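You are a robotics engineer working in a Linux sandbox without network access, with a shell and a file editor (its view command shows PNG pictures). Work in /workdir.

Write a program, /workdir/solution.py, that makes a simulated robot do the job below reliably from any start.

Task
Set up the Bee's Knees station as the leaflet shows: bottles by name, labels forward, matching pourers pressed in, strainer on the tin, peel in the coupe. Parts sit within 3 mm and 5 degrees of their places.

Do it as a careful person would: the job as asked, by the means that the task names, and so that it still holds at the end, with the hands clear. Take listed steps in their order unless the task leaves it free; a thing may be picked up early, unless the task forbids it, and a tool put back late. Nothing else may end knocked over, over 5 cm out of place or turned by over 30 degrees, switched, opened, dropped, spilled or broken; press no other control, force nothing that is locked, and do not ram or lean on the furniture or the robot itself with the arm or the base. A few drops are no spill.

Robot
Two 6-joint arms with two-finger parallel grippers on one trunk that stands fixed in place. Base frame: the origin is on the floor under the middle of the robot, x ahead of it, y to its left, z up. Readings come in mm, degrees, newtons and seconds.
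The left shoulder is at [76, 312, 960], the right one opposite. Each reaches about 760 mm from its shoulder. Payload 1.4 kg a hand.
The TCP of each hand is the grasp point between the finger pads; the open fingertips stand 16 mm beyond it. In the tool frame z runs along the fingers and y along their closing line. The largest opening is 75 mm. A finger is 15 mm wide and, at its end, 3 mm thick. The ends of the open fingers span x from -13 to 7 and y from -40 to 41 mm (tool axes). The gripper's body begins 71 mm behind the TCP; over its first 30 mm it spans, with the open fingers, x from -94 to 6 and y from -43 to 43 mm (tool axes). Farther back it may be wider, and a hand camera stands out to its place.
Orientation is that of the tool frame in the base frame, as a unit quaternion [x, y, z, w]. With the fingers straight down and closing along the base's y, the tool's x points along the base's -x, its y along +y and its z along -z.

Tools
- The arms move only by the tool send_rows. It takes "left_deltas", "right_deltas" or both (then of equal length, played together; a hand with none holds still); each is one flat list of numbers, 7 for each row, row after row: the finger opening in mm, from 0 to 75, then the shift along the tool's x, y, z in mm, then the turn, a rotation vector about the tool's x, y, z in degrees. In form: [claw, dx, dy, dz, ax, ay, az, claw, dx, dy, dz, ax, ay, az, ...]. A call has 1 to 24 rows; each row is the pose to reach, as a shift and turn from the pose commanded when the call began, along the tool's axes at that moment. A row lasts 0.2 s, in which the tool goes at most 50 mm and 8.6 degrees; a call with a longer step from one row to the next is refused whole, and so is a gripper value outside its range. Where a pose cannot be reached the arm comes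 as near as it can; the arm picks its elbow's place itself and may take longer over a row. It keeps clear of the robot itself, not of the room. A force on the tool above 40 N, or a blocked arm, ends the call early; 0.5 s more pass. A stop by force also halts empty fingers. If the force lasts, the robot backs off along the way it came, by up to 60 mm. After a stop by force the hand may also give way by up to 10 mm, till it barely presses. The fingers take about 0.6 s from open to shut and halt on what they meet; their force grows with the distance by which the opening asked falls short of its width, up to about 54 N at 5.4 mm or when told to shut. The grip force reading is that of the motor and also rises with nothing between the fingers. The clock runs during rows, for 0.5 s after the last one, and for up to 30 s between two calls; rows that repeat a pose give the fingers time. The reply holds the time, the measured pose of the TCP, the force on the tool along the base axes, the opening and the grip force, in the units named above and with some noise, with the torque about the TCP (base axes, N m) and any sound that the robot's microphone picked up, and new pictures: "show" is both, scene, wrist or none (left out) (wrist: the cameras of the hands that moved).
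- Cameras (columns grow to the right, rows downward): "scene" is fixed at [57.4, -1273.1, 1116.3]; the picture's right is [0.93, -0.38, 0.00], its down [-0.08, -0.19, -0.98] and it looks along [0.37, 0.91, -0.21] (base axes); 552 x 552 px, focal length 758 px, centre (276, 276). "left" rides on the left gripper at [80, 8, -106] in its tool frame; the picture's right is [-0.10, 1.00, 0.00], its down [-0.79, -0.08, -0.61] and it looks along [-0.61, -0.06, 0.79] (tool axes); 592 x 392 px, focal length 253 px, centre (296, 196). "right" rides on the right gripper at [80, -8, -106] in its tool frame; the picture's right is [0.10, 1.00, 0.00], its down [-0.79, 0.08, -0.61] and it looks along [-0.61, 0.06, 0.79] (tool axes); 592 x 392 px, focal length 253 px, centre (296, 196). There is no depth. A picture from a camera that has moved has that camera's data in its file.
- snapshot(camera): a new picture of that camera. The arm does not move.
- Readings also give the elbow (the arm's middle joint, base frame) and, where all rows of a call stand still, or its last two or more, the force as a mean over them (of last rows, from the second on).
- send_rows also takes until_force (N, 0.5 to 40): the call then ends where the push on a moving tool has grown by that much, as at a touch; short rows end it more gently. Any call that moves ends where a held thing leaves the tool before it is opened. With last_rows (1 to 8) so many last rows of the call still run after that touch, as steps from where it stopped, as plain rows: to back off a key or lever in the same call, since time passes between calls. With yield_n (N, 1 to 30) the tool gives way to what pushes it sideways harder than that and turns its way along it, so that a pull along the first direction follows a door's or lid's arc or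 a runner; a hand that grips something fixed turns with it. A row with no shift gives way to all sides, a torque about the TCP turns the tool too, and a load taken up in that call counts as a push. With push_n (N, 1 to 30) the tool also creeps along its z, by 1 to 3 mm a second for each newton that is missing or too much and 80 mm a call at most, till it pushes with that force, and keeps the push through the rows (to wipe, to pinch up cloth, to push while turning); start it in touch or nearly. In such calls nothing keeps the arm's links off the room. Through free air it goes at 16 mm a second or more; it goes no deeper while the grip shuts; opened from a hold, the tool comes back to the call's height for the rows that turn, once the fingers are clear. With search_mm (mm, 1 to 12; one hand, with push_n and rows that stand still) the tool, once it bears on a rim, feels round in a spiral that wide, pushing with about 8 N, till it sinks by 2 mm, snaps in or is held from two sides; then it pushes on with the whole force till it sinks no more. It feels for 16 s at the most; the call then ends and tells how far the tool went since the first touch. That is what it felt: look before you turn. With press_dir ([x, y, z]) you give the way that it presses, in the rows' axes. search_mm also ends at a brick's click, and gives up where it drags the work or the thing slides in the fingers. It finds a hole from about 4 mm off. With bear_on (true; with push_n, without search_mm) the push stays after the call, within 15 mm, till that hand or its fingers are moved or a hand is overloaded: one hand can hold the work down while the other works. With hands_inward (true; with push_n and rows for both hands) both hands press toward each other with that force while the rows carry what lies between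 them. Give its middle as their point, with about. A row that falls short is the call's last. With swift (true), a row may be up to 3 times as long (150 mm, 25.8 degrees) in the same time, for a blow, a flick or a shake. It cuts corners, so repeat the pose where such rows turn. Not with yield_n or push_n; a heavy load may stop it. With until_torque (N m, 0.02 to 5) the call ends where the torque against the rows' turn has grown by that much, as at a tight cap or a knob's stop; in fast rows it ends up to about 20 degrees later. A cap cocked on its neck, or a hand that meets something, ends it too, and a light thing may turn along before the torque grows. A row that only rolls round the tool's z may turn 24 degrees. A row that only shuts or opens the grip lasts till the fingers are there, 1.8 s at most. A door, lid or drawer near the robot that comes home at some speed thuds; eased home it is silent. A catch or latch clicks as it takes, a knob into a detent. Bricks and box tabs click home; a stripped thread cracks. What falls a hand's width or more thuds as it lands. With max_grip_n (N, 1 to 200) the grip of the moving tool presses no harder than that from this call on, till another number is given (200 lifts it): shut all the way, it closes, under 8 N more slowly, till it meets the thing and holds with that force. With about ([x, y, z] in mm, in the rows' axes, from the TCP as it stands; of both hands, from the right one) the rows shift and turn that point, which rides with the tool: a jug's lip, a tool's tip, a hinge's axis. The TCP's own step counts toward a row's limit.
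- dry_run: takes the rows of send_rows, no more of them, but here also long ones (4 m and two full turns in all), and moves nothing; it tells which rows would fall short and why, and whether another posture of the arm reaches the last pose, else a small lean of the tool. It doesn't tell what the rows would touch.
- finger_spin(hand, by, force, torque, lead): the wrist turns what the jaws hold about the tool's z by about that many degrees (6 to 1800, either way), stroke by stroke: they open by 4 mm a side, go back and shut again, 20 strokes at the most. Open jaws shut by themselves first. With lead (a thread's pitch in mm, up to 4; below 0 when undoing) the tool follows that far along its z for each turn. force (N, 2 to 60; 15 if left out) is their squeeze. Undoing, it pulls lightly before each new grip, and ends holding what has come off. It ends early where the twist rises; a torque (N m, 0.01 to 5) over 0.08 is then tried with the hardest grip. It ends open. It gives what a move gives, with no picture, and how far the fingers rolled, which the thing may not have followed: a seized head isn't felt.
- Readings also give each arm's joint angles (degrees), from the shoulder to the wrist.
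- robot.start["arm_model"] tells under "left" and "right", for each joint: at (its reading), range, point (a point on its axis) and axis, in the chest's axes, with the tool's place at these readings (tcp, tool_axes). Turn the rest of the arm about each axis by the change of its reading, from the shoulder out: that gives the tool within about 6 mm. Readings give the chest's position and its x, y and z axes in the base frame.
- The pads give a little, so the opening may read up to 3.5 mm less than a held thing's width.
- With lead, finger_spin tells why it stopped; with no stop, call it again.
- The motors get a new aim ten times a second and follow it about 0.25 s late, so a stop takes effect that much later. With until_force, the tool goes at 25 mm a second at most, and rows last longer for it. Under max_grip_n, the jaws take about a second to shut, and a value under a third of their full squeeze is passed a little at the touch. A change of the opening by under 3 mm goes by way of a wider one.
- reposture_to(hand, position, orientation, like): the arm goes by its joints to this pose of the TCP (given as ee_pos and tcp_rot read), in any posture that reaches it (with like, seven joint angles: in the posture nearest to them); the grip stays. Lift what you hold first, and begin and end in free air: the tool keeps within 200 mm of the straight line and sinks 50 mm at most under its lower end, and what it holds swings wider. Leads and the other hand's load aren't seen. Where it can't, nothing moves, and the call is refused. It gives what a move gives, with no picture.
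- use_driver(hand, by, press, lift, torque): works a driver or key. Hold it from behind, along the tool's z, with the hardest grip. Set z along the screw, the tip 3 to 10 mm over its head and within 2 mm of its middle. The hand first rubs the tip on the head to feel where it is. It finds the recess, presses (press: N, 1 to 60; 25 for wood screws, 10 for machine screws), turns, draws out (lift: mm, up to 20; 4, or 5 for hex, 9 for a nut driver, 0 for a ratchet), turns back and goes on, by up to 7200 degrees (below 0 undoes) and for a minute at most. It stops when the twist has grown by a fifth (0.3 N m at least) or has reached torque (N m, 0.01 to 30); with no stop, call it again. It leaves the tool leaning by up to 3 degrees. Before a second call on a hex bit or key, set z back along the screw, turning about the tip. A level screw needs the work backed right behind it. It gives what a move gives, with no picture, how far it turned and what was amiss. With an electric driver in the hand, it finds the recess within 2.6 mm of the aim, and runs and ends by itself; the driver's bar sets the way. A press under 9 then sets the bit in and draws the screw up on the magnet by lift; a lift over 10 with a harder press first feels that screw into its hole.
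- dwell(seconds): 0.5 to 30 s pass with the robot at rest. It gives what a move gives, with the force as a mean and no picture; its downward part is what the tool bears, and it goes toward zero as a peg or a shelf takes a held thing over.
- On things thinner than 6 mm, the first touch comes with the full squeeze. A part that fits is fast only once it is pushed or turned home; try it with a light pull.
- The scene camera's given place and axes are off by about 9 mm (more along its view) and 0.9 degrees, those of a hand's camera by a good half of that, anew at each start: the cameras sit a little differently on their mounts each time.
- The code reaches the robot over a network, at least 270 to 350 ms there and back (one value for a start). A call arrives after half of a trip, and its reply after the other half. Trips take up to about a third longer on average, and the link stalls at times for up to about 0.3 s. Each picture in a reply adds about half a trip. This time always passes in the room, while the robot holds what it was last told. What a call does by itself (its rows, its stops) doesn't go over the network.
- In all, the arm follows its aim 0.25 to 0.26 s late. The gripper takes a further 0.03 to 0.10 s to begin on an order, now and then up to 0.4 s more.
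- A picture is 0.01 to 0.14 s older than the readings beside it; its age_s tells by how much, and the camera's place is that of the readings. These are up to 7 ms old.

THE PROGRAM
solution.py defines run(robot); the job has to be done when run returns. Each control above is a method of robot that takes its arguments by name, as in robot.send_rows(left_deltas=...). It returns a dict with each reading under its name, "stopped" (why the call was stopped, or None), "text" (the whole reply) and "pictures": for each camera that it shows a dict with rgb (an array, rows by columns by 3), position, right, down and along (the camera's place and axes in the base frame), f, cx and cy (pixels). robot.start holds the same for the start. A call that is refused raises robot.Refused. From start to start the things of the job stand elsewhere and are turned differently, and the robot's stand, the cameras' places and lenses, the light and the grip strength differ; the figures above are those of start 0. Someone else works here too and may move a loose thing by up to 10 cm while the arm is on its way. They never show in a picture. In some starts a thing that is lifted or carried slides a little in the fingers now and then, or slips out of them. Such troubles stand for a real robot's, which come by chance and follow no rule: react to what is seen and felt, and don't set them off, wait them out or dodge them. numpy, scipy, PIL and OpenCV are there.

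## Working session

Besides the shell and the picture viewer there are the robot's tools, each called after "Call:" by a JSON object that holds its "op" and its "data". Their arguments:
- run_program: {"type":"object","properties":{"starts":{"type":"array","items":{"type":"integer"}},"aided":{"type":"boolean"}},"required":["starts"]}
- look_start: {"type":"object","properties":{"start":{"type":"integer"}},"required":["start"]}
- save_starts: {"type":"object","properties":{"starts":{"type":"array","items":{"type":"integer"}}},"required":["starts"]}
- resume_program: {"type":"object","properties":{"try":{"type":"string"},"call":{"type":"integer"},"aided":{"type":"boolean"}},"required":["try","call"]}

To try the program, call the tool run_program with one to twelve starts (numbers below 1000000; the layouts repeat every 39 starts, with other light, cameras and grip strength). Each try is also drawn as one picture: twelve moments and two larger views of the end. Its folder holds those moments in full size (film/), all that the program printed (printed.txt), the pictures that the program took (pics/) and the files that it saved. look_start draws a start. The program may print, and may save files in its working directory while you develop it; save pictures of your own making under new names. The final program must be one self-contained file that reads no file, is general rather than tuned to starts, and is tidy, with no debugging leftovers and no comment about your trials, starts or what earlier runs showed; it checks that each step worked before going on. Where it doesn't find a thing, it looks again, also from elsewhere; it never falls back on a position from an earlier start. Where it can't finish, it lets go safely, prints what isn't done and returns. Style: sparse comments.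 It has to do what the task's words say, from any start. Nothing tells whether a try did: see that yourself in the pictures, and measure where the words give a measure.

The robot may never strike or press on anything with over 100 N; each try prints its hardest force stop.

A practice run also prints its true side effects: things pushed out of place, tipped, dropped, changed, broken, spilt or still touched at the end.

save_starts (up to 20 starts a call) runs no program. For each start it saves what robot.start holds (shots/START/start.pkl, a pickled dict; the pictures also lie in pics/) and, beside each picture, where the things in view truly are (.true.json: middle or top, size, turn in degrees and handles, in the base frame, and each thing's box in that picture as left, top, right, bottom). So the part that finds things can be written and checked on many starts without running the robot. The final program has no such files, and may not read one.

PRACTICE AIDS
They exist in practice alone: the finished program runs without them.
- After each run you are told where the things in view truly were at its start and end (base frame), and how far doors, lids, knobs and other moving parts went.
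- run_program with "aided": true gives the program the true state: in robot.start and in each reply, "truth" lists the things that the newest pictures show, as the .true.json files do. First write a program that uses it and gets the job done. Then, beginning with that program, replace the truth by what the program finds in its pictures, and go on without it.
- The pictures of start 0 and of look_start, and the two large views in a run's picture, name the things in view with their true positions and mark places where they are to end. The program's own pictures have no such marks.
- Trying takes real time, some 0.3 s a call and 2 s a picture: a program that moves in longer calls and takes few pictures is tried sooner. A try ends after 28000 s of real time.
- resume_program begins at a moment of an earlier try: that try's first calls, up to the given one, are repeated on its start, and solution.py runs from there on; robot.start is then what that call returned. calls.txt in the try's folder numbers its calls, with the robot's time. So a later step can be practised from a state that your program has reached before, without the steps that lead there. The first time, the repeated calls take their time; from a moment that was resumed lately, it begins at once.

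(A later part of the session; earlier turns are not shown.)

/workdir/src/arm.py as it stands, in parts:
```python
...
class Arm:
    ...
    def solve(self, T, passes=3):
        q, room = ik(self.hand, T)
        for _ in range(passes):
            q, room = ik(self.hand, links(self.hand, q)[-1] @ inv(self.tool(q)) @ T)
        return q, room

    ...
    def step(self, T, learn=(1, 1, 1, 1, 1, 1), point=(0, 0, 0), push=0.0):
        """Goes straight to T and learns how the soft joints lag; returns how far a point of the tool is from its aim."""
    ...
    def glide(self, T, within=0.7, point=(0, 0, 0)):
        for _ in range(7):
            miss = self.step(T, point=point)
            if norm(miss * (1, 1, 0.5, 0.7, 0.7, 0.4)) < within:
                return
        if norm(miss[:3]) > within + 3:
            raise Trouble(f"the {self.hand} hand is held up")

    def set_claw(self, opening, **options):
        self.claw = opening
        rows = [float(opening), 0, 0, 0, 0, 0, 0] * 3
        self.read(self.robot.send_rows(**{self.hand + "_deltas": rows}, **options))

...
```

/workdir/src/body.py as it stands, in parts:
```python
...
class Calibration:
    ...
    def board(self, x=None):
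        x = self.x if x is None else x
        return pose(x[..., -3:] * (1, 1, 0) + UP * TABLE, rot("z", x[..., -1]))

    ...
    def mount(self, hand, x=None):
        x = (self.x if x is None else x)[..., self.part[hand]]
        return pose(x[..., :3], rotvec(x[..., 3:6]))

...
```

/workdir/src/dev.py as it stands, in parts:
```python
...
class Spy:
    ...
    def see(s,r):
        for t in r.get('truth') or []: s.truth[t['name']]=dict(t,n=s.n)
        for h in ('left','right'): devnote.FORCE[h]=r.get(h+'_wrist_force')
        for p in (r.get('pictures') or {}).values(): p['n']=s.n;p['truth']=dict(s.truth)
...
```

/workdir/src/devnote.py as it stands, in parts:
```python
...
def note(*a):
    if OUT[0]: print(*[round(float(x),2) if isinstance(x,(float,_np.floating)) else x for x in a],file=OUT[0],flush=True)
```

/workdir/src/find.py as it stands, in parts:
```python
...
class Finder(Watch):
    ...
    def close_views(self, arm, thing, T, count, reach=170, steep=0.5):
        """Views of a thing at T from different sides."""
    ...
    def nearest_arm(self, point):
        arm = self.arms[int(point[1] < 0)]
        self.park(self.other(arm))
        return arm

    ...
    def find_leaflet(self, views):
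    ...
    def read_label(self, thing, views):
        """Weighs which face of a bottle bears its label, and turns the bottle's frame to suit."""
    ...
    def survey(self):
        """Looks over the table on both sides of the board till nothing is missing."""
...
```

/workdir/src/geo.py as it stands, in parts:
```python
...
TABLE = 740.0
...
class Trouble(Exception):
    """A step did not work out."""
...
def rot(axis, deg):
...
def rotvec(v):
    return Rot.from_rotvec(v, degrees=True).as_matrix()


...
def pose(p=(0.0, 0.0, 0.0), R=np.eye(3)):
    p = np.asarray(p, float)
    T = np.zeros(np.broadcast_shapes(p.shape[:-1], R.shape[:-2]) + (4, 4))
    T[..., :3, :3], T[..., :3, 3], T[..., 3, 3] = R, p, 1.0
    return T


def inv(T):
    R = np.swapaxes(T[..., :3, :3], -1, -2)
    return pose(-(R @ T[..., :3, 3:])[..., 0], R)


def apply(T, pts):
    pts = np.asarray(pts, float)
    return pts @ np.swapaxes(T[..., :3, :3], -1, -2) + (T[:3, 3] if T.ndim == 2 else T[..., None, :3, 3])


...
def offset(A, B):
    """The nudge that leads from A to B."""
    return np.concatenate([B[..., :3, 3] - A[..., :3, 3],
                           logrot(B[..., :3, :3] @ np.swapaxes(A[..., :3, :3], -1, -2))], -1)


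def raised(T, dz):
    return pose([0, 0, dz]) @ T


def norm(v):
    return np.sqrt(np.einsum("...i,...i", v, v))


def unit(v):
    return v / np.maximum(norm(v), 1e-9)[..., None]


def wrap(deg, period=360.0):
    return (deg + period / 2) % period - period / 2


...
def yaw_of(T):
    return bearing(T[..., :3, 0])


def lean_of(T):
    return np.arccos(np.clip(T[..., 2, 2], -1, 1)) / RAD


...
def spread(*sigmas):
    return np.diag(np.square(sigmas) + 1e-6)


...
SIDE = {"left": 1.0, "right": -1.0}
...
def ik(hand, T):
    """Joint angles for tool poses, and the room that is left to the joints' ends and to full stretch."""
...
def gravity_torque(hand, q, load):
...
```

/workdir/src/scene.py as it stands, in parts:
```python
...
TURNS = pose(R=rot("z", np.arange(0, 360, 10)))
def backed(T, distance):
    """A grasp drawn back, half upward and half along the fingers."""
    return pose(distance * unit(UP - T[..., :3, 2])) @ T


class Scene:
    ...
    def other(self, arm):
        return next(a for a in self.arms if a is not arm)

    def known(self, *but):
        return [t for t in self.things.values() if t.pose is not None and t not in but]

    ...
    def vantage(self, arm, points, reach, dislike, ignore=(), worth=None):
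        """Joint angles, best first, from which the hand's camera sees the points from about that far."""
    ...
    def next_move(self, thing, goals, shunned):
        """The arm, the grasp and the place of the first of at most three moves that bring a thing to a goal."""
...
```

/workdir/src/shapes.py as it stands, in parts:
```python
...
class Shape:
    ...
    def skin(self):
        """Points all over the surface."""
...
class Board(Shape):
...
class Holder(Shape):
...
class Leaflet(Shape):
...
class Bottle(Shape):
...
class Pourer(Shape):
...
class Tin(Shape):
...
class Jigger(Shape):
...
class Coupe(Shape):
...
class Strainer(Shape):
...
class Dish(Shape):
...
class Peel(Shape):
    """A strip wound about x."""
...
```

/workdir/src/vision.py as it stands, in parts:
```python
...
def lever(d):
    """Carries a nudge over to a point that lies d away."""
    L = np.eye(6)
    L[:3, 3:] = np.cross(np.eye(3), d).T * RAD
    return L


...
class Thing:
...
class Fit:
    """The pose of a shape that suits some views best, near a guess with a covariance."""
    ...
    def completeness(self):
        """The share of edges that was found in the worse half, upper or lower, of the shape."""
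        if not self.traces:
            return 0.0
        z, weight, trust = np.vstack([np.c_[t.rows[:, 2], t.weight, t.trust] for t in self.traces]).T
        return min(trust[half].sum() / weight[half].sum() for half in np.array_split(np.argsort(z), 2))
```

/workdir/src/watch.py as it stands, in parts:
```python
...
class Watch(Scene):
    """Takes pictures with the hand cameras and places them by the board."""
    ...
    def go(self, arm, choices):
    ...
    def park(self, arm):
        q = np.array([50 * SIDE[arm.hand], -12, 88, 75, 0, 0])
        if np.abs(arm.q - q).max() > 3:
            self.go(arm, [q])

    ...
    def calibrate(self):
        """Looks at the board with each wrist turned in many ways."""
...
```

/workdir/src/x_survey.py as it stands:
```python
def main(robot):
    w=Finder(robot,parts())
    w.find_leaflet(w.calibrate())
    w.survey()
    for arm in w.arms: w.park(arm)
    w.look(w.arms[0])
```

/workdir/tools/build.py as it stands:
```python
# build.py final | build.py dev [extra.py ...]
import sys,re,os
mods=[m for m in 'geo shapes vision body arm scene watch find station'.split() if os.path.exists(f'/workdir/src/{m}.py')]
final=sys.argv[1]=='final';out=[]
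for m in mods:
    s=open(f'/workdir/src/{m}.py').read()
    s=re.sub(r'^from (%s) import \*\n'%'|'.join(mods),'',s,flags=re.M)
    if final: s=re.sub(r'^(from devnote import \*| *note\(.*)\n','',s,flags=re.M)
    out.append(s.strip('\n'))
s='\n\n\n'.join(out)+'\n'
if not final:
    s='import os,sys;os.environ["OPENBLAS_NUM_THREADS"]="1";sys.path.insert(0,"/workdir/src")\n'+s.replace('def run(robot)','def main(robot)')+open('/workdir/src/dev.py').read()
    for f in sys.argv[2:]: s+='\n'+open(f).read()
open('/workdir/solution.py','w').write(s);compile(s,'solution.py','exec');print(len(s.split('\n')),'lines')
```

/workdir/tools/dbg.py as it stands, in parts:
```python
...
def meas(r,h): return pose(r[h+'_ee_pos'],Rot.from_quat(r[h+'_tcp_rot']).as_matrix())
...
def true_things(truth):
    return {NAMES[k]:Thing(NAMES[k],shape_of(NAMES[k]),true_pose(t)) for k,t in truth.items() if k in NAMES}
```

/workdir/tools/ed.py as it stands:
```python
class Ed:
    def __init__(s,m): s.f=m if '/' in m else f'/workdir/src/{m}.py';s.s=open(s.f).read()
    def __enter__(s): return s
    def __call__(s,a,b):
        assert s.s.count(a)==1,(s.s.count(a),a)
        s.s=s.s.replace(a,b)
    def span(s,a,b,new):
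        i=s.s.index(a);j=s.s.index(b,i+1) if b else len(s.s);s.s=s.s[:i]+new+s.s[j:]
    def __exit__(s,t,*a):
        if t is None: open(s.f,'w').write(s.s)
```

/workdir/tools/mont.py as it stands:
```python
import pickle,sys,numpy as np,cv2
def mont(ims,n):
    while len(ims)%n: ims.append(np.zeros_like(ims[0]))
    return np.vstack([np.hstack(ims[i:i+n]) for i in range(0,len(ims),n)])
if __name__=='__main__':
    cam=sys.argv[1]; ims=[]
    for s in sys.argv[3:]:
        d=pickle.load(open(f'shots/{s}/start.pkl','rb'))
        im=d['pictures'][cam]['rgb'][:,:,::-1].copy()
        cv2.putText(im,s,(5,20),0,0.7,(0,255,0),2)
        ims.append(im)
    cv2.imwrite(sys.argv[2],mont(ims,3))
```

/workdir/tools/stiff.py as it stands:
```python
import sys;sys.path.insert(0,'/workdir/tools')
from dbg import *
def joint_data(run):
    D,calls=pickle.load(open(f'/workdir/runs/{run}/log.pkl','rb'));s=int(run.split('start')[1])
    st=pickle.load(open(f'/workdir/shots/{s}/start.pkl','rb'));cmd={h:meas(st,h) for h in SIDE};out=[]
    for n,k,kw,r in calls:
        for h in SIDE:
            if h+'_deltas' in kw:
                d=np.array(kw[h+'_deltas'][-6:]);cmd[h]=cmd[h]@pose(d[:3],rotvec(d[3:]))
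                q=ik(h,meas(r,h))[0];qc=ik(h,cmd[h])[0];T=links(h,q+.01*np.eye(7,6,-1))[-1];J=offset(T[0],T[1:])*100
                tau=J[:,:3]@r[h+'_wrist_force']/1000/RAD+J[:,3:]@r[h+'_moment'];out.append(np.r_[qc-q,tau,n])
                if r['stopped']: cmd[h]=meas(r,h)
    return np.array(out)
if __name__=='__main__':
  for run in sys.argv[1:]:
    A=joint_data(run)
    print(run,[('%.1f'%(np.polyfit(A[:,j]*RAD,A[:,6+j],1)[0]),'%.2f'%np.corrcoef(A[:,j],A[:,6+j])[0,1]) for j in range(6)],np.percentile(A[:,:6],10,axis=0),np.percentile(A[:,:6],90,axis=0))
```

Call:
{"op": "run_program", "data": {"starts": [0,18], "aided": true}}

```text
start 0: the program ran to its end; ended at 232 s after 108 calls; force stops 0; side effects: none; picture: runs/017_start0/film.png
truly, at the start (base frame, mm): station board middle [480.0, -45.0, 752.0], turned -90.0 degrees; gin service bottle middle [663.0, 230.0, 825.0], turned -99.0 degrees; lemon service bottle middle [571.0, 263.0, 825.0], turned 102.0 degrees; honey service bottle middle [546.0, 166.0, 825.0], turned 88.0 degrees; gold shaking tin middle [691.0, -406.0, 800.0], turned -167.0 degrees; gold strainer middle [477.0, -365.0, 746.0], turned -180.0 degrees; gold jigger middle [565.0, 383.0, 786.0], turned 145.0 degrees; service coupe middle [449.0, 294.0, 799.0], turned 175.0 degrees; lemon peel curl middle [420.0, -489.0, 752.0], turned -67.0 degrees; green pourer middle [502.0, -263.0, 788.0], turned -85.0 degrees; yellow pourer middle [432.0, -269.0, 788.0], turned -85.0 degrees; orange pourer middle [572.0, -257.0, 788.0], turned -85.0 degrees; pourer holder middle [502.0, -264.0, 752.0], turned -85.0 degrees; sugar lump middle [430.0, 593.0, 752.0], turned -75.0 degrees; sugar lump middle [430.0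, 627.0, 752.0], turned -105.0 degrees; sugar dish middle [430.0, 610.0, 744.0], turned -90.0 degrees
truly, at the end (base frame, mm): station board middle [480.0, -45.0, 752.0], turned -90.0 degrees; gin service bottle middle [663.0, 230.0, 825.0], turned -99.0 degrees; lemon service bottle middle [571.0, 263.0, 825.0], turned 102.0 degrees; honey service bottle middle [546.0, 166.0, 825.0], turned 88.0 degrees; gold shaking tin middle [691.0, -406.0, 800.0], turned -167.0 degrees; gold strainer middle [477.0, -365.0, 746.0], turned -180.0 degrees; gold jigger middle [565.0, 383.0, 786.0], turned 145.0 degrees; service coupe middle [449.0, 294.0, 799.0], turned 175.0 degrees; lemon peel curl middle [420.0, -489.0, 752.0], turned -67.0 degrees; green pourer middle [502.0, -263.0, 788.0], turned -85.0 degrees; yellow pourer middle [432.0, -269.0, 788.0], turned -85.0 degrees; orange pourer middle [572.0, -257.0, 788.0], turned -85.0 degrees; peel dish middle [421.0, -488.0, 744.0], turned -87.0 degrees; sugar lump middle [430.0, 593.0, 752.0], turned -75.0 degrees; sugar lump middle [430.0, 627.0, 752.0], turned -105.0 degrees; sugar dish middle [430.0, 610.0, 744.0], turned -90.0 degrees
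real 135 cpu 17 calls 108 pics 29

start 18: the program ran to its end; ended at 250 s after 110 calls; force stops 0; side effects: none; picture: runs/017_start18/film.png
truly, at the start (base frame, mm): station board middle [494.0, 110.0, 752.0], turned -88.0 degrees; gin service bottle middle [703.0, 352.0, 825.0], turned -180.0 degrees; lemon service bottle middle [586.0, 481.0, 825.0], turned 128.0 degrees; honey service bottle middle [511.0, 338.0, 825.0], turned -97.0 degrees; gold shaking tin middle [762.0, -226.0, 800.0], turned -162.0 degrees; gold strainer middle [494.0, -211.0, 746.0], turned 177.0 degrees; gold jigger middle [710.0, 443.0, 786.0], turned 156.0 degrees; service coupe middle [457.0, 441.0, 799.0], turned 77.0 degrees; lemon peel curl middle [501.0, -336.0, 752.0], turned -77.0 degrees; green pourer middle [500.0, -109.0, 788.0], turned -90.0 degrees; yellow pourer middle [371.0, -208.0, 782.0], turned -48.0 degrees; orange pourer middle [570.0, -109.0, 788.0], turned -90.0 degrees; peel dish middle [503.0, -336.0, 744.0], turned -98.0 degrees; cobbler cap middle [430.0, -630.0, 752.0], turned -90.0 degrees; cobbler tin middle [520.0, -680.0, 795.0], turned -90.0 degrees; sugar lump middle [430.0, 743.0, 752.0], turned -75.0 degrees
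truly, at the end (base frame, mm): station board middle [494.0, 110.0, 752.0], turned -88.0 degrees; gin service bottle middle [703.0, 352.0, 825.0], turned -180.0 degrees; lemon service bottle middle [586.0, 481.0, 825.0], turned 128.0 degrees; honey service bottle middle [511.0, 338.0, 825.0], turned -97.0 degrees; gold shaking tin middle [762.0, -226.0, 800.0], turned -162.0 degrees; gold jigger middle [710.0, 443.0, 786.0], turned 156.0 degrees; service coupe middle [457.0, 441.0, 799.0], turned 77.0 degrees; lemon peel curl middle [501.0, -336.0, 752.0], turned -77.0 degrees; green pourer middle [500.0, -109.0, 788.0], turned -90.0 degrees; yellow pourer middle [371.0, -208.0, 782.0], turned -48.0 degrees; orange pourer middle [570.0, -109.0, 788.0], turned -90.0 degrees; cobbler cap middle [430.0, -630.0, 752.0], turned -90.0 degrees
real 144 cpu 20 calls 110 pics 29
```

```bash
cd /workdir && grep -h "search\|bottles\|REPLY\|leaflet\|fingers" runs/017_start0/notes.txt runs/017_start18/notes.txt; cat > tools/est.py <<'EOF'
# estimated against true poses, in the board's frame, at the last picture (or picture n)
import sys;sys.path.insert(0,'/workdir/tools')
from dbg import *
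for a in sys.argv[1:]:
    run,*n=a.split(':');D,calls=pickle.load(open(f'/workdir/runs/{run}/log.pkl','rb'));D.sort(key=lambda d:d['n'])
    d=[d for d in D if not n or d['n']<=int(n[0])][-1];tr=true_things(d['truth']);B=d['est']['board']@inv(tr['board'].pose);print(run,d['n'],offset(tr['board'].pose,d['est']['board']))
    for k,T in d['est'].items():
        if k in tr:
            s=tr[k].shape;U=B@tr[k].pose;print('  %-14s'%k,apply(T,s.middle)-apply(U,s.middle),0 if s.round else round(wrap(yaw_of(T)-yaw_of(U),360 if 'bottle' in k else s.period),1),round(lean_of(T),1))
EOF
python tools/est.py 017_start0 017_start18; ls runs/00*/ | head -30; ls runs/001_start0/pics | head
```

```text
  fingers 0.67 [ 1.3 -0.6 -1.1  0.  -0.1 -0.1]
  fingers 0.69 [-1.  -1.4 -1.1  0.  -0.  -0. ]
  leaflet [(268, np.float64(0.5)), (461, np.float64(0.76)), (460, np.float64(0.76)), (268, np.float64(0.45)), (267, np.float64(0.45))]
  search holder [ 502.  -258.4  740. ] 95.37 0.1 q 0.79 0.71 147.25 235.0 4
  search tin [ 692.8 -398.2  740.6] -0.0 0.36 q 0.59 0.55 154.64 379.2 4
  search jigger [560.8 387.  740.7] 0.0 0.34 q 0.48 0.38 104.23 261.4 4
  search strainer [ 515.1 -359.9  741.9] -179.61 0.45 q 0.75 0.73 202.46 360.0 4
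  search dish [ 423.  -483.5  739. ] 0.0 0.28 q 0.84 0.81 96.93 153.0 4
  search coupe [445.  295.2 742.3] 0.0 0.32 q 0.59 0.37 168.84 418.0 4
  search green pourer [ 502.3 -258.   746.8] -85.73 0.91 q 0.46 0.38 100.05 303.2 4
  search yellow pourer [ 432.2 -265.7  747.1] -86.69 0.73 q 0.59 0.52 126.91 296.8 4
  search orange pourer [ 573.3 -252.1  747.1] -96.54 2.86 q 0.42 0.36 105.87 331.0 4
  search peel [486.7 -34.8 765.8] 91.22 0.45 q 0.19 0.09 32.21 242.5 3
  search peel [ 421.5 -484.2  742.3] 115.21 0.96 q 0.38 0.37 87.53 293.5 4
  search gin bottle [543.6 172.1 740.2] 89.52 0.45 q 0.38 0.32 99.74 364.6 4
  search gin bottle [566.3 267.4 740.1] 16.5 0.54 q 0.42 0.4 113.96 372.4 4
  search gin bottle [660.1 236.  740.7] -6.81 0.19 q 0.48 0.39 136.58 388.8 4
  bottles [[0.16, 0.23, 0.04], [0.23, 0.02, 0.2], [0.06, 0.19, 0.16]]
  fingers 0.67 [ 0.4 -0.7 -1.2  0.   0.1  0.1]
  fingers 0.72 [-1.3  0.4  0.3 -0.1  0.1  0.1]
  leaflet [(291, np.float64(0.47)), (341, np.float64(0.51)), (544, np.float64(0.77)), (543, np.float64(0.77)), (348, np.float64(0.55))]
  search holder [ 491.6 -113.5  739.9] 89.89 0.26 q 0.84 0.8 155.25 240.0 4
  search tin [ 754.2 -230.5  741.2] -0.0 0.36 q 0.58 0.58 151.53 382.2 4
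  search jigger [703.  437.1 741. ] 0.0 0.48 q 0.62 0.54 154.82 338.4 4
  search strainer [ 522.9 -217.2  741.5] 177.25 0.42 q 0.75 0.73 203.01 360.0 4
  search dish [ 494.5 -339.7  739.3] -0.0 0.15 q 0.88 0.87 104.97 160.0 4
  search coupe [449.3 435.8 740.1] -0.0 0.31 q 0.62 0.37 176.38 432.0 4
  search green pourer [ 492.3 -112.9  746.4] -99.2 1.77 q 0.51 0.46 114.75 311.2 4
  search yellow pourer [ 362.6 -213.2  739.9] -46.33 1.16 q 0.56 0.53 133.0 313.0 4
  search orange pourer [ 562.  -113.8  746.3] -91.85 0.56 q 0.54 0.47 127.98 319.8 4
  search peel [ 492.8 -339.8  743.4] 102.82 0.73 q 0.42 0.42 92.67 292.5 4
  search gin bottle [502.5 335.5 739.1] -8.46 0.24 q 0.43 0.37 135.67 383.2 4
  search gin bottle [698.6 347.1 739.2] 5.03 0.45 q 0.46 0.4 119.9 372.6 4
  search gin bottle [577.9 474.9 740.3] 37.82 0.28 q 0.45 0.42 121.28 383.6 4
  bottles [[0.16, 0.23, 0.04], [0.02, 0.25, 0.18], [0.2, 0.05, 0.19]]
017_start0 108 [-1.7   4.72  0.    0.    0.    0.51]
  board          [0. 0. 0.] 0.0 0.0
  leaflet        [4.11 0.07 0.65] 0.1 0.9
  holder         [ 0.04 -2.59 -0.04] -0.2 0.1
  tin            [ 2.4  -4.48  0.55] 0 0.4
  jigger         [1.98 5.25 1.24] 0 0.3
  strainer       [-0.11 -4.69  1.65] -0.1 0.4
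  dish           [-0.82 -6.42 -1.  ] 0 0.3
  coupe          [-0.    2.08  2.28] 0 0.3
  gin bottle     [3.39 4.16 0.66] 1.7 0.2
  lemon bottle   [0.87 4.32 0.1 ] -86.1 0.5
  honey bottle   [1.32 3.62 0.16] 1.0 0.4
  green pourer   [-0.02 -2.83  0.36] -1.3 0.9
  yellow pourer  [-0.95 -2.92  0.62] -2.2 0.7
  orange pourer  [ 0.29 -2.71  0.56] -12.1 2.9
  peel           [-1.49 -6.03 -1.73] 1.6 1.0
017_start18 110 [-7.73 -3.7   0.    0.    0.   -0.03]
  board          [-0. -0.  0.] 0.0 0.0
  leaflet        [-0.66 -0.73  0.57] 0.1 0.9
  holder         [-0.67 -0.78 -0.12] -0.1 0.3
  tin            [-1.93 -2.25  1.16] 0 0.4
  jigger         [-0.35 -0.68  1.47] 0 0.5
  strainer       [-0.22 -2.23  1.27] 0.2 0.4
  dish           [-0.53 -1.99 -0.71] 0 0.1
  coupe          [0.32 0.19 0.14] 0 0.3
  gin bottle     [ 1.39  0.45 -0.77] 5.1 0.4
  lemon bottle   [-1.02 -0.25  0.31] -0.4 0.3
  honey bottle   [-0.74  2.57 -0.92] -1.4 0.2
  green pourer   [-0.86 -0.65 -0.06] -9.2 1.8
  yellow pourer  [-0.12 -1.5  -0.67] 1.4 1.2
  orange pourer  [-0.64 -0.64 -0.25] -1.8 0.6
  peel           [-0.34 -2.06 -0.61] -0.3 0.7
runs/002_start1/:
pics

runs/004_start26/:
calls.txt
film
film.png
log.pkl
pics
printed.txt
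solution.py

runs/005_start0/:
calls.txt
film
film.png
log.pkl
pics
printed.txt
solution.py

runs/005_start25/:
calls.txt
film
film.png
log.pkl
pics
printed.txt
solution.py
ls: cannot access 'runs/001_start0/pics': No such file or directory
```

```bash
cd /workdir && python -c "
import sys;sys.path.insert(0,'tools')
from dbg import *
D,calls=pickle.load(open('runs/017_start0/log.pkl','rb'))
print(D[-1]['truth']['green pourer']);print(D[-1]['truth']['gin service bottle'])
print({k:v for k,v in calls[-2][3].items() if k!='truth'})
"; python tools/stiff.py 017_start0 017_start18; ls runs/002_start1/pics runs/003*/pics | head; head -5 runs/017_start0/calls.txt | cut -c1-200
```

```text
{'name': 'green pourer', 'centre': [502.0, -263.0, 788.0], 'size': [32.0, 30.0, 83.0], 'yaw': -85.0, 'tilt': 0, 'foot_top_z': [746.0, 829.0], 'n': 108}
{'name': 'gin service bottle', 'centre': [663.0, 230.0, 825.0], 'size': [53.0, 53.0, 170.0], 'yaw': -99.0, 'tilt': 0, 'foot_top_z': [740.0, 910.0], 'n': 108}
{'stopped': None, 'clock': 231.5, 'left_ee_pos': [232.7, 504.4, 1103.6], 'left_tcp_rot': [-0.406, 0.88, 0.103, 0.225], 'left_wrist_force': [1.1, 1.5, 1.5], 'left_mean force': [0.73, 0.17, 0.91], 'left_moment': [-0.01, 0.02, -0.02], 'left_grip_width': 0.0, 'left_grip_force': 40.6, 'left_joint angles': [-49.9, -11.5, 0.0, 87.7, 75.2, 89.7, -0.2], 'left_elbow': [39.0, 275.1, 1219.1], 'right_ee_pos': [232.2, -503.6, 1103.4], 'right_tcp_rot': [0.406, 0.88, -0.103, 0.224], 'right_wrist_force': [-0.2, -0.3, -0.1], 'right_mean force': [-0.09, 0.1, -0.1], 'right_moment': [0.02, -0.01, 0.02], 'right_grip_width': 0.0, 'right_grip_force': 40.3, 'right_joint angles': [-49.7, -11.7, 0.0, 87.9, 75.2, 90.0, -0.1], 'right_elbow': [37.9, -274.1, 1219.0], 'chest position': [-0.1, 0.0, 959.9], 'chest axes':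 [[1.0, 0.0, 0.0], [0.0, 1.0, 0.0], [0.0, 0.0, 1.0]]}
017_start0 [('-13.7', '-0.14'), ('15.7', '0.17'), ('-77.3', '-0.44'), ('14.9', '0.09'), ('-1.4', '-0.05'), ('-8.4', '-0.33')] [-0.36 -0.48 -0.45 -0.36 -0.32 -0.44] [0.22 0.39 0.41 0.28 0.38 0.36]
017_start18 [('-36.1', '-0.22'), ('30.0', '0.37'), ('-53.6', '-0.33'), ('13.8', '0.10'), ('1.8', '0.06'), ('-13.2', '-0.44')] [-0.21 -0.31 -0.58 -0.44 -0.34 -0.41] [0.24 0.53 0.4  0.4  0.44 0.34]
runs/002_start1/pics:
000_left.json
000_left.png
000_right.json
000_right.png
000_scene.json
000_scene.png
1 4.0 s send_rows
2 7.6 s send_rows
3 8.9 s dwell
4 9.2 s snapshot
5 14.8 s send_rowsls: cannot access 'runs/003*/pics': No such file or directory
```

```bash
cd /workdir && python - <<'EOF'
import sys;sys.path.insert(0,'tools')
from ed import Ed
with Ed('watch') as e:
    e('''    def look(self, arm):
''','''    def pin(self, view, thing):
        """Corrects the place of a view by a thing in it."""
        L = lever(thing.pose[:3, 3] - view.pose[:3, 3])
        S, view.cov = L @ view.cov @ L.T + spread(0.5, 0.5, 0.5, 0.1, 0.1, 0.1), np.zeros((6, 6))
        fit = Fit(thing.shape, thing.pose, S, [view], self.known(thing))
        note("  pin", thing.name, fit.seen, fit.quality, offset(thing.pose, fit.pose))
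        if fit.quality > 0.2:
            view.pose, S = thing.pose @ inv(fit.pose) @ view.pose, fit.cov
        L = lever(view.pose[:3, 3] - thing.pose[:3, 3])
        view.cov = L @ S @ L.T

    def look(self, arm):
''')
EOF
cat > src/handle.py <<'EOF'
from find import *
# ---------------------------------------------------------------- handling things


def about(T, point, *sigmas):
    """The covariance of a pose that is loose by sigmas about one of its points."""
    L = lever(T[:3, 3] - apply(T, point))
    return L @ spread(*sigmas) @ L.T


def upright(thing, T):
    if lean_of(T) > 6:
        return T
    middle = pose(thing.shape.middle)
    return pose((T @ middle)[:3, 3], rot("z", yaw_of(T))) @ inv(middle)


class Handler(Finder):
    """Takes things up and sets them down by what the cameras see."""

    def refit(self, thing, views, shift, lean, turn, point=None):
        shape = thing.shape
        cov = about(thing.pose, shape.middle if point is None else point, shift, shift, shift, lean, lean, 0 if shape.round else turn)
        fit = Fit(shape, thing.pose, cov, views, self.known(thing))
        note("  refit", thing.name, fit.seen, fit.quality, fit.completeness(), offset(thing.pose, fit.pose), "sd", np.sqrt(np.diag(fit.cov)))
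        return fit

    def inspect(self, thing):
        """Finds a thing anew from close by."""
        views = self.close_views(self.nearest_arm(thing.middle()), thing, thing.pose, 3)
        fit = self.refit(thing, views, 3, 2, 10)
        if fit.quality > self.SURE:
            thing.pose = upright(thing, fit.pose)
            if isinstance(thing.shape, Bottle):
                self.read_label(thing, views)
        else:
            thing.pose, self.floor = None, TABLE + Bottle.HEIGHT
            self.survey()

    def sight(self, arm, thing, *slack):
        """Fits a thing as the arm's own camera sees it, free of the arm's errors."""
        view = self.look(arm)
        view.pose, view.cov = arm.tool() @ arm.mount(), np.zeros((6, 6))
        if arm.held:
            thing.pose = arm.tool() @ arm.hold
        fit = self.refit(thing, [view], *slack)
        if fit.quality < 0.22:
            raise Trouble(f"the {thing.name} is not where it was")
        thing.pose = fit.pose

    def pick(self, arm, thing, grasp):
        (G, opening, width), shape = grasp, thing.shape
        self.park(self.other(arm))
        arm.claw = opening
        self.go(arm, [arm.solve(backed(thing.pose @ G, shape.approach))[0]])
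        self.sight(arm, thing, 3, 0.7, 2, G[:3, 3])
        arm.step(backed(thing.pose @ G, 45))
        arm.glide(backed(thing.pose @ G, 24), 1.5)
        self.sight(arm, thing, 1.5, 0.5, 2, G[:3, 3])
        arm.step(backed(thing.pose @ G, 8))
        arm.glide(thing.pose @ G, 1.0)
        arm.set_claw(0.0, max_grip_n=shape.squeeze)
        note(" gripped", arm.width, width)
        if abs(arm.width - width + 1) > 5:
            raise Trouble(f"the fingers missed the {thing.name}")
        arm.held, arm.hold, arm.load = thing, inv(arm.tool()) @ thing.pose, shape.mass
        T = arm.target
        for height in (6, 14, shape.lift):
            arm.step(raised(T, height))
        self.sight(arm, thing, 1.5, 3, 3, G[:3, 3])
        arm.hold = inv(arm.tool()) @ thing.pose

    def observe(self, arm, base):
        """Learns from both cameras where the thing in a hand is over its base."""
        thing, views = arm.held, [self.look(a) for a in (arm, self.other(arm))]
        thing.pose = arm.tool() @ arm.hold
        if base is not self.board:
            for view in views:
                self.pin(view, base)
        fit = self.refit(thing, views, 1.5, 1.5, 2, inv(arm.hold)[:3, 3])
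        if fit.quality < 0.22:
            raise Trouble(f"the {thing.name} is not where it was")
        thing.pose, arm.hold = fit.pose, inv(arm.tool()) @ fit.pose

    def post_watcher(self, arm, base, place):
        thing, watcher = arm.held, self.other(arm)
        own = unit(((arm.tool() @ arm.mount())[:3, 3] - place[:3, 3]) * (1, 1, 0))
        points = np.vstack([apply(T, thing.shape.skin()[::2]) for T in (thing.pose, place)])

        def dislike(toward, q):
            return 2 * np.abs(toward[:, 2] - 0.5) + 1.5 * np.abs(toward @ own)

        watcher.claw = 0.0
        self.go(watcher, self.vantage(watcher, points, 160, dislike, [thing]))

    def put(self, arm, grasp, base, place):
        thing, shape = arm.held, arm.held.shape
        seat = inv(base.pose) @ place if base else place

        def tool_at(height):
            return raised(base.pose @ seat if base else seat, height) @ inv(arm.hold)

        def height():
            return (arm.tool() - tool_at(0))[2, 3]

        self.go(arm, [arm.solve(tool_at(shape.lift))[0]])
        if base:
            arm.glide(tool_at(shape.depth + 12), 1.5, arm.hold[:3, 3])
            self.post_watcher(arm, base, place)
            for level in (7, 4):
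                self.observe(arm, base)
                arm.glide(tool_at(shape.depth + level), 0.6, arm.hold[:3, 3])
        else:
            arm.glide(tool_at(10), 1.5, arm.hold[:3, 3])
        for level in np.r_[np.arange(height() - 3, -3, -3), -4]:
            arm.step(tool_at(level), np.full(6, level > shape.depth), arm.hold[:3, 3])
        note(" down", height())
        if isinstance(shape, Pourer) and isinstance(base.shape, Bottle):
            for push in (3, 6, 10, 15, 20, 25, 15, 6):
                arm.step(tool_at(-2), (1, 1, 0, 0, 0, 0), arm.hold[:3, 3], push)
                note(" pressed", push, height())
        arm.load = 0.0
        arm.step(tool_at(height()), np.zeros(6))
        arm.held = None
        arm.set_claw(grasp[1])
        if base:
            self.look(self.other(arm))
        self.park(self.other(arm))
        arm.step(backed(arm.target, shape.approach))
EOF
cat > src/station.py <<'EOF'
from handle import *
# ---------------------------------------------------------------- the job


class Station(Handler):
    STEPS = (("gin bottle", "lemon bottle", "honey bottle"), ("green pourer", "yellow pourer", "orange pourer"),
             ("tin",), ("strainer",), ("jigger",), ("coupe",), ("peel",))

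    def __init__(self, robot):
        shapes = {
            "board": Board(), "leaflet": Leaflet(), "holder": Holder(), "tin": Tin(), "jigger": Jigger(),
            "strainer": Strainer(), "dish": Dish(), "coupe": Coupe(),
            "gin bottle": Bottle((-0.35, 0.14), (-0.03, -0.05)), "lemon bottle": Bottle((0.11, 0.9), (-0.05, 0.2)),
            "honey bottle": Bottle((0.41, 0.25), (0.13, 0.07)),
            "green pourer": Pourer(158, 0.4), "yellow pourer": Pourer(50, 0.7), "orange pourer": Pourer(16, 0.6), "peel": Peel()}
        super().__init__(robot, [Thing(name, shape) for name, shape in shapes.items()])
        self.seats = {"strainer": ("tin", (0, 0, 110), 180), "peel": ("coupe", (0, 0, 71), 0)}
        for x, bottle, pourer, tool in zip(Board.COLUMNS, *self.STEPS[:2], ("tin", "jigger", "coupe")):
            self.seats[bottle] = "board", (x, Board.BACK, Board.FLOOR), 0
            self.seats[pourer] = bottle, (0, 0, Bottle.HEIGHT - Pourer.PLUG), 0
            self.seats[tool] = "board", (x, Board.FRONT, Board.FLOOR), 0

    def goals(self, thing):
        base, at, yaw = self.seats[thing.name]
        T = pose(apply(self.things[base].pose, at), rot("z", yaw_of(self.board.pose) + yaw))
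        return T @ TURNS[::1 if thing.shape.round else 18 if isinstance(thing.shape, Peel) else 36]

    def in_place(self, thing):
        middle = pose(thing.shape.middle)
        miss = offset(thing.pose @ middle, self.goals(thing) @ middle)
        miss = miss[np.abs(miss[:, 5]).argmin()] * (1, 1, 1, 1, 1, not thing.shape.round)
        note(" in place?", thing.name, miss)
        return norm(miss[:2]) < 4 and abs(miss[2]) < 5 and norm(miss[3:]) < 8

    def bring(self, thing):
        for _ in range(4):
            self.inspect(thing)
            if self.in_place(thing):
                return
            arm, grasp, place, final, choice = self.next_move(thing, self.goals(thing), 0.0)
            base = self.things[self.seats[thing.name][0] if final else "holder"] if place[2, 3] > TABLE + 1 else None
            note("MOVE", thing.name, arm.hand, grasp[0][:3, 3], lean_of(grasp[0]), "to", place[:3, 3], yaw_of(place), final)
            self.pick(arm, thing, grasp)
            self.put(arm, grasp, base, place)

    def work(self):
        self.find_leaflet(self.calibrate())
        self.survey()
        self.todo = [name for step in self.STEPS for name in step]
        self.carry_on()

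    def carry_on(self):
        while self.todo:
            self.bring(self.things[self.todo[0]])
            self.todo.pop(0)
        for arm in self.arms:
            self.park(arm)


def run(robot):
    Station(robot).work()
EOF
sed -i "s/watch find station/watch find handle station/" tools/build.py
python - <<'EOF'
import sys;sys.path.insert(0,'/workdir/tools')
from ed import Ed
with Ed('dev') as e:
    e('''    Watch.register=register
''','''    Watch.register=register
    old_bring=Station.bring
    def bring(self,thing,*a):
        spy=self.arms[0].robot;note('CHECKPOINT',spy.n,thing.name)
        class P(pickle.Pickler):
            def persistent_id(s,o): return 'robot' if o is spy else o.__name__ if isinstance(o,type) and globals().get(o.__name__) is o and o.__name__!='Rot' else None
        P(open('state%d.pkl'%spy.n,'wb')).dump((self,spy.truth))
        if STOP and thing.name==STOP: raise SystemError('stop')
        return old_bring(self,thing,*a)
    Station.bring=bring
RESUME=STOP=None
def resume(spy):
    run,n=RESUME
    class U(pickle.Unpickler):
        def persistent_load(s,k): return spy if k=='robot' else globals()[k]
    st,spy.truth=U(open(f'/workdir/runs/{run}/state{n}.pkl','rb')).load();spy.n=n
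    for t in st.things.values(): t.shape.skin_points=None
    after_resume(st)
def after_resume(st): st.carry_on()
''')
    e("try: main(spy)","try: resume(spy) if RESUME else main(spy)")
EOF
echo "STOP='lemon bottle'" > /tmp/x.py; python tools/build.py dev /tmp/x.py
```

```text
1835 lines
```

Call:
{"op": "run_program", "data": {"starts": [0], "aided": true}}

```text
start 0: the program ran to its end; ended at 285 s after 143 calls; force stops 0; side effects: bk gin is still touched; picture: runs/018_start0/film.png
truly, at the start (base frame, mm): station board middle [480.0, -45.0, 752.0], turned -90.0 degrees; gin service bottle middle [663.0, 230.0, 825.0], turned -99.0 degrees; lemon service bottle middle [571.0, 263.0, 825.0], turned 102.0 degrees; honey service bottle middle [546.0, 166.0, 825.0], turned 88.0 degrees; gold shaking tin middle [691.0, -406.0, 800.0], turned -167.0 degrees; gold strainer middle [477.0, -365.0, 746.0], turned -180.0 degrees; gold jigger middle [565.0, 383.0, 786.0], turned 145.0 degrees; service coupe middle [449.0, 294.0, 799.0], turned 175.0 degrees; lemon peel curl middle [420.0, -489.0, 752.0], turned -67.0 degrees; green pourer middle [502.0, -263.0, 788.0], turned -85.0 degrees; yellow pourer middle [432.0, -269.0, 788.0], turned -85.0 degrees; orange pourer middle [572.0, -257.0, 788.0], turned -85.0 degrees; pourer holder middle [502.0, -264.0, 752.0], turned -85.0 degrees; sugar lump middle [430.0, 593.0, 752.0], turned -75.0 degrees; sugar lump middle [430.0, 627.0, 752.0], turned -105.0 degrees; sugar dish middle [430.0, 610.0, 744.0], turned -90.0 degrees
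truly, at the end (base frame, mm): station board middle [480.0, -45.0, 752.0], turned -90.0 degrees; gin service bottle middle [529.0, 49.0, 857.0], turned -89.0 degrees; lemon service bottle middle [571.0, 263.0, 825.0], turned 102.0 degrees; honey service bottle middle [546.0, 166.0, 825.0], turned 88.0 degrees; gold shaking tin middle [691.0, -406.0, 800.0], turned -167.0 degrees; gold strainer middle [477.0, -365.0, 746.0], turned -180.0 degrees; gold jigger middle [565.0, 383.0, 786.0], turned 145.0 degrees; service coupe middle [449.0, 294.0, 799.0], turned 175.0 degrees; lemon peel curl middle [420.0, -489.0, 752.0], turned -67.0 degrees; green pourer middle [502.0, -263.0, 788.0], turned -85.0 degrees; yellow pourer middle [432.0, -269.0, 788.0], turned -85.0 degrees; orange pourer middle [572.0, -257.0, 788.0], turned -85.0 degrees; station leaflet middle [721.0, -40.0, 873.0], turned -90.0 degrees; pourer holder middle [502.0, -264.0, 752.0], turned -85.0 degrees; peel dish middle [421.0, -488.0, 744.0], turned -87.0 degrees
e 1760, in bring
    self.put(arm, grasp, base, place)
    ~~~~~~~~^^^^^^^^^^^^^^^^^^^^^^^^^
  File "solution.py", line 1694, in put
    arm.glide(tool_at(shape.depth + 12), 1.5, arm.hold[:3, 3])
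    ~~~~~~~~~^^^^^^^^^^^^^^^^^^^^^^^^^^^^^^^^^^^^^^^^^^^^^^^^^
  File "solution.py", line 1027, in glide
    raise Trouble(f"the {self.hand} hand is held up")
<run_path>.Trouble: the left hand is held up

real 191 cpu 25 calls 143 pics 34
```

```bash
cd /workdir && sed -n '/CHECKPOINT/,$p' runs/018_start0/notes.txt | cut -c1-190 | head -70
```

```text
CHECKPOINT 104 gin bottle
  route left 24 2 1
  pic 107
  look left board 39.0 0.43 4.5 [-0.6  2.6 -0.6  0.2  0.1  0. ]
  route left 24 3 13
  pic 111
  look left board 0.0 0.0 0.0 [ 0.  0.  0.  0.  0. -0.]
  route left 24 3 7
  pic 115
  look left board 0.0 0.0 0.0 [ 0.  0.  0.  0.  0. -0.]
  refit gin bottle 582.8 0.55 0.35 [-1.4  2.5  1.2  0.2 -0.3 -2.4] sd [0.4 0.5 0.4 0.1 0.1 0.2]
 in place? gin bottle [-126.3 -183.1    7.6    0.     0.     9.2]
 plan gin bottle cost 0.13 0.09 0.04
MOVE gin bottle left [  1.   -5.6 154.3] 135.0 to [532.9  53.2 750. ] -89.6 True
  route left 24 3 3
  pic 119
  look left board 0.0 0.0 0.0 [ 0.  0.  0.  0.  0. -0.]
  refit gin bottle 58.2 0.41 0.32 [ 4.3 -2.5 -1.2 -0.4 -0.2  0.9] sd [0.6 0.3 0.3 0.2 0.3 0.9]
   step [640.  234.1 936.9] miss [ 2.   2.1 -1.9 -0.1 -0.1  0.7] lag [ 0.1  0.3 -0.2 -0.2  0.3  0.3] push 0.0 [-9.2, 0.6, -1.1]
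   step [648.  234.4 917.6] miss [ 1.  -0.9 -1.5 -0.1 -0.1 -0.3] lag [ 0.1  0.5 -0.2 -0.4  0.   0.2] push 0.0 [-2.5, 0.3, -0.9]
   step [648.  234.4 917.6] miss [-1.4 -0.8 -1.   0.1  0.4 -0.2] lag [ 0.1  0.5 -0.3 -0.1 -0.   0.1] push 0.0 [-5.5, 0.8, -0.4]
   step [648.  234.4 917.6] miss [-1.2 -0.5  0.4  0.2  0.  -0.2] lag [-0.   0.3 -0.  -0.1 -0.  -0. ] push 0.0 [-2.3, -0.1, -0.6]
  pic 125
  look left board 0.0 0.0 0.0 [ 0.  0.  0.  0.  0. -0.]
  refit gin bottle 66.2 0.42 0.34 [-1.5  1.  -0.2  0.3  0.3 -0. ] sd [0.5 0.3 0.1 0.2 0.3 0.6]
   step [653.6 234.7 902.6] miss [ 1.7 -0.4  2.6  0.3 -0.5 -0.2] lag [-0.1  0.3 -0.1 -0.3  0.1 -0.3] push 0.0 [-2.1, -0.3, -0.3]
   step [656.7 234.8 895.2] miss [ 0.3  0.3  0.   0.1 -0.   0.2] lag [-0.1  0.3 -0.2 -0.3  0.2 -0.2] push 0.0 [-4.2, 0.1, -0.6]
 gripped 29.4 28
   step [656.7 234.8 901.2] miss [ 2.3  0.   3.4  0.1 -1.  -0. ] lag [-0.1  0.   0.1 -1.   0.3 -0.3] push 0.0 [4.4, -0.9, -4.0]
   step [656.7 234.8 909.2] miss [ 3.9 -0.1 11.4 -0.  -1.5  0. ] lag [-0.1 -0.4 -0.3 -1.2  0.4 -0.4] push 0.0 [-6.6, 0.0, -5.6]
   step [656.7 234.8 927.2] miss [ 1.8 -0.1  3.8 -0.1 -1.1  0.1] lag [-0.1 -0.9  0.3 -2.   0.5 -0.3] push 0.0 [0.2, 0.2, -3.7]
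  pic 133
  look left board 0.0 0.0 0.0 [ 0.  0.  0.  0.  0. -0.]
  refit gin bottle 80.4 0.49 0.44 [-4.   1.2  0.8  0.5  1.  -1.6] sd [0.6 0.4 0.1 0.3 0.3 0.4]
  route left 9 4 141
   step [527.6  49.4 931.1] miss [12.4 -5.3  9.4 -0.9 -2.5  0.1] lag [-0.1 -0.6  0.4 -1.6  0.5 -0.1] push 0.0 [7.3, -5.8, -3.3]
   step [527.6  49.4 931.1] miss [ 8.8 -0.8  6.1 -0.1 -2.   0.4] lag [-0.2 -1.1  0.8 -2.   1.4 -0.2] push 0.0 [3.8, -3.8, -3.5]
   step [527.6  49.4 931.1] miss [ 5.7 -1.9  3.5 -0.1 -1.2  0.3] lag [-0.4 -1.3  0.9 -2.   1.9 -0.1] push 0.0 [0.1, 0.5, -4.3]
   step [527.6  49.4 931.1] miss [ 4.3 -4.6  2.5 -0.6 -0.9 -0.2] lag [-0.5 -1.4  1.1 -2.   2.  -0.1] push 0.0 [2.0, -1.3, -3.7]
   step [527.6  49.4 931.1] miss [ 5.7 -3.2  2.4 -0.6 -0.8 -0.1] lag [-0.4 -1.5  1.1 -2.   1.9 -0.2] push 0.0 [1.6, -0.5, -4.3]
   step [527.6  49.4 931.1] miss [ 5.4 -3.6  2.3 -0.7 -0.8 -0.2] lag [-0.4 -1.5  1.1 -2.   1.7 -0.4] push 0.0 [1.4, -1.6, -4.3]
   step [527.6  49.4 931.1] miss [ 6.5 -3.8  2.5 -0.8 -0.9  0. ] lag [-0.3 -1.5  1.1 -2.   1.6 -0.4] push 0.0 [-1.6, 0.5, -4.9]
Traceback (most recent call last):
  File "solution.py", line 1828, in run
    try: resume(spy) if RESUME else main(spy)
                                    ~~~~^^^^^
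  File "solution.py", line 1777, in main
    Station(robot).work()
    ~~~~~~~~~~~~~~~~~~~^^
  File "solution.py", line 1766, in work
    self.carry_on()
    ~~~~~~~~~~~~~^^
  File "solution.py", line 1770, in carry_on
    self.bring(self.things[self.todo[0]])
    ~~~~~~~~~~^^^^^^^^^^^^^^^^^^^^^^^^^^^
  File "solution.py", line 1814, in bring
    return old_bring(self,thing,*a)
  File "solution.py", line 1760, in bring
    self.put(arm, grasp, base, place)
    ~~~~~~~~^^^^^^^^^^^^^^^^^^^^^^^^^
  File "solution.py", line 1694, in put
    arm.glide(tool_at(shape.depth + 12), 1.5, arm.hold[:3, 3])
    ~~~~~~~~~^^^^^^^^^^^^^^^^^^^^^^^^^^^^^^^^^^^^^^^^^^^^^^^^^
  File "solution.py", line 1027, in glide
    raise Trouble(f"the {self.hand} hand is held up")
<run_path>.Trouble: the left hand is held up
```

```bash
cd /workdir && cat > tools/jd.py <<'EOF'
# joint-level listing: jd.py run hand from to
import sys;sys.path.insert(0,'/workdir/tools')
from dbg import *
def joint_rows(run):
    D,calls=pickle.load(open(f'/workdir/runs/{run}/log.pkl','rb'));s=int(run.split('start')[1].split('_')[0])
    out=[]
    for n,k,kw,r,*c in calls:
        for h in SIDE:
            if h+'_deltas' in kw and c:
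                d=np.array(kw[h+'_deltas'][-6:]);cmd=c[0][h]@pose(d[:3],rotvec(d[3:]))
                out.append((n,h,ik(h,meas(r,h))[0],ik(h,cmd)[0],r))
    return out
if __name__=='__main__':
    run,hand,a,b=sys.argv[1:];D,calls=pickle.load(open(f'/workdir/runs/{run}/log.pkl','rb'))
    if len(calls[0])==4:
        st=pickle.load(open(f'/workdir/shots/0/start.pkl','rb'));cmd=meas(st,hand);rows=[]
        for n,k,kw,r in calls:
            if hand+'_deltas' in kw: d=np.array(kw[hand+'_deltas'][-6:]);cmd=cmd@pose(d[:3],rotvec(d[3:]));rows.append((n,hand,ik(hand,meas(r,hand))[0],ik(hand,cmd)[0],r))
    else: rows=joint_rows(run)
    last=0
    for n,h,q,qc,r in rows:
        if h!=hand: continue
        if int(a)<=n<=int(b): print(n,'dq',q-last,'cmd-q',qc-q,'tau/kg',(gravity_torque(h,q,1.)-gravity_torque(h,q,0.))[1:],r[h+'_wrist_force'])
        last=q
EOF
python tools/jd.py 018_start0 left 116 150
```

```text
116 dq [  2.53  -4.5    5.22  -2.12  -3.46 -22.27] cmd-q [ 0.14 -0.51 -0.06  0.03 -0.01 -0.59] tau/kg [ 5.43  3.74  1.26  0.11 -0.13] [2.4, -0.6, 0.0]
117 dq [  6.68  -1.81   3.24  -6.1   -0.64 -22.86] cmd-q [-0.01 -0.26 -0.2   0.09  0.09 -0.28] tau/kg [ 5.47  3.85  1.38 -0.   -0.04] [2.7, -0.2, 0.3]
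120 dq [ 0.01  1.96 -0.86 -1.56  0.19  0.28] cmd-q [ 0.16  0.46 -0.3  -0.22  0.36  0.43] tau/kg [ 5.55  3.86  1.39 -0.   -0.04] [-9.2, 0.6, -1.1]
121 dq [ 0.3   2.88 -0.41 -2.44  0.57  0.47] cmd-q [ 0.12  0.57 -0.26 -0.46 -0.05  0.17] tau/kg [ 5.64  3.85  1.39 -0.01 -0.04] [-2.5, 0.3, -0.9]
122 dq [ 0.08  0.24 -0.03 -0.7  -0.21 -0.01] cmd-q [ 0.03  0.51 -0.26  0.02 -0.05  0.09] tau/kg [ 5.66  3.86  1.41 -0.01 -0.04] [-5.5, 0.8, -0.4]
123 dq [-0.04  0.28 -0.36  0.43 -0.12  0.1 ] cmd-q [ 0.02  0.24  0.09 -0.14  0.   -0.1 ] tau/kg [ 5.66  3.85  1.4  -0.01 -0.04] [-2.3, -0.1, -0.6]
126 dq [-0.05  2.15 -0.35 -0.91  0.09 -0.1 ] cmd-q [-0.    0.23 -0.16 -0.42  0.12 -0.39] tau/kg [ 5.69  3.81  1.37 -0.01 -0.04] [-2.1, -0.3, -0.3]
127 dq [ 0.01  0.98 -0.35 -1.16 -0.12 -0.46] cmd-q [-0.09  0.32 -0.23 -0.3   0.28 -0.21] tau/kg [ 5.73  3.82  1.38 -0.01 -0.04] [-4.2, 0.1, -0.6]
128 dq [-0.12  0.04 -0.38  0.24  0.15  0.18] cmd-q [ 0.03  0.29  0.15 -0.54  0.14 -0.39] tau/kg [ 5.74  3.83  1.39 -0.01 -0.04] [-2.6, 0.4, 0.6]
129 dq [ 0.15  0.07 -1.08  1.89 -0.06  0.02] cmd-q [-0.27 -1.32 -0.62 -1.98  0.32 -0.25] tau/kg [ 5.72  3.81  1.36 -0.01 -0.04] [4.4, -0.9, -4.0]
130 dq [ 0.05  0.02 -0.33  0.82  0.   -0.05] cmd-q [-0.15 -1.9  -1.32 -1.94  0.41 -0.29] tau/kg [ 5.7   3.79  1.34 -0.01 -0.03] [-6.6, 0.0, -5.6]
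131 dq [-0.08 -0.47 -4.79  4.85  0.02 -0.18] cmd-q [ 0.01 -2.36 -0.28 -3.22  0.48 -0.18] tau/kg [ 5.72  3.83  1.35 -0.01 -0.03] [0.2, 0.2, -3.7]
134 dq [ 1.31 -3.14 -8.32 14.93  2.92  4.17] cmd-q [ 0.05 -2.53 -0.72 -2.28  0.77  0.15] tau/kg [ 5.48  3.68  1.24 -0.05 -0.03] [-3.9, -0.3, -6.4]
135 dq [-21.07   0.47  -5.39   4.32 -14.28 -14.8 ] cmd-q [-0.15 -1.5  -0.68 -2.55 -0.28 -0.53] tau/kg [ 5.45  3.64  1.24  0.17 -0.04] [5.2, -1.8, -2.3]
136 dq [ -7.36  -8.3   29.52 -13.2   34.09  41.1 ] cmd-q [-0.05 -2.08 -0.54 -2.1   1.26  0.14] tau/kg [ 4.99  3.46  1.01 -0.38 -0.03] [2.2, -2.0, -3.8]
137 dq [-0.33 -0.51  1.89 -1.76  1.06  0.06] cmd-q [-0.15 -1.98 -0.28 -2.8   1.44 -0.01] tau/kg [ 4.97  3.46  1.02 -0.4  -0.03] [7.3, -5.8, -3.3]
138 dq [ 0.31 -0.27 -0.05 -0.64 -0.43 -0.02] cmd-q [-0.32 -1.75 -0.96 -2.6   1.2   0.03] tau/kg [ 5.    3.5   1.06 -0.39 -0.04] [3.8, -3.8, -3.5]
139 dq [-0.06 -0.39  0.38 -0.64  0.43 -0.22] cmd-q [-0.13 -1.81 -0.93 -2.35  1.66  0.16] tau/kg [ 5.01  3.52  1.08 -0.4  -0.04] [0.1, 0.5, -4.3]
140 dq [-0.23 -0.01 -0.06  0.12  0.72  0.13] cmd-q [-0.12 -1.97 -0.72 -2.46  1.51  0.09] tau/kg [ 5.    3.52  1.07 -0.41 -0.04] [2.0, -1.3, -3.7]
141 dq [-0.3  -0.18  0.3  -0.13  0.2   0.11] cmd-q [-0.15 -1.96 -0.83 -2.34  1.35 -0.04] tau/kg [ 4.99  3.52  1.07 -0.42 -0.04] [1.6, -0.5, -4.3]
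142 dq [ 0.01  0.04 -0.08  0.1   0.14  0.09] cmd-q [-0.08 -2.04 -0.77 -2.44  1.1  -0.24] tau/kg [ 4.99  3.52  1.07 -0.42 -0.04] [1.4, -1.6, -4.3]
143 dq [ 0.02 -0.08  0.11  0.03 -0.16 -0.21] cmd-q [-0.   -2.03 -0.84 -2.47  1.05 -0.2 ] tau/kg [ 4.99  3.51  1.07 -0.42 -0.04] [-1.6, 0.5, -4.9]
```

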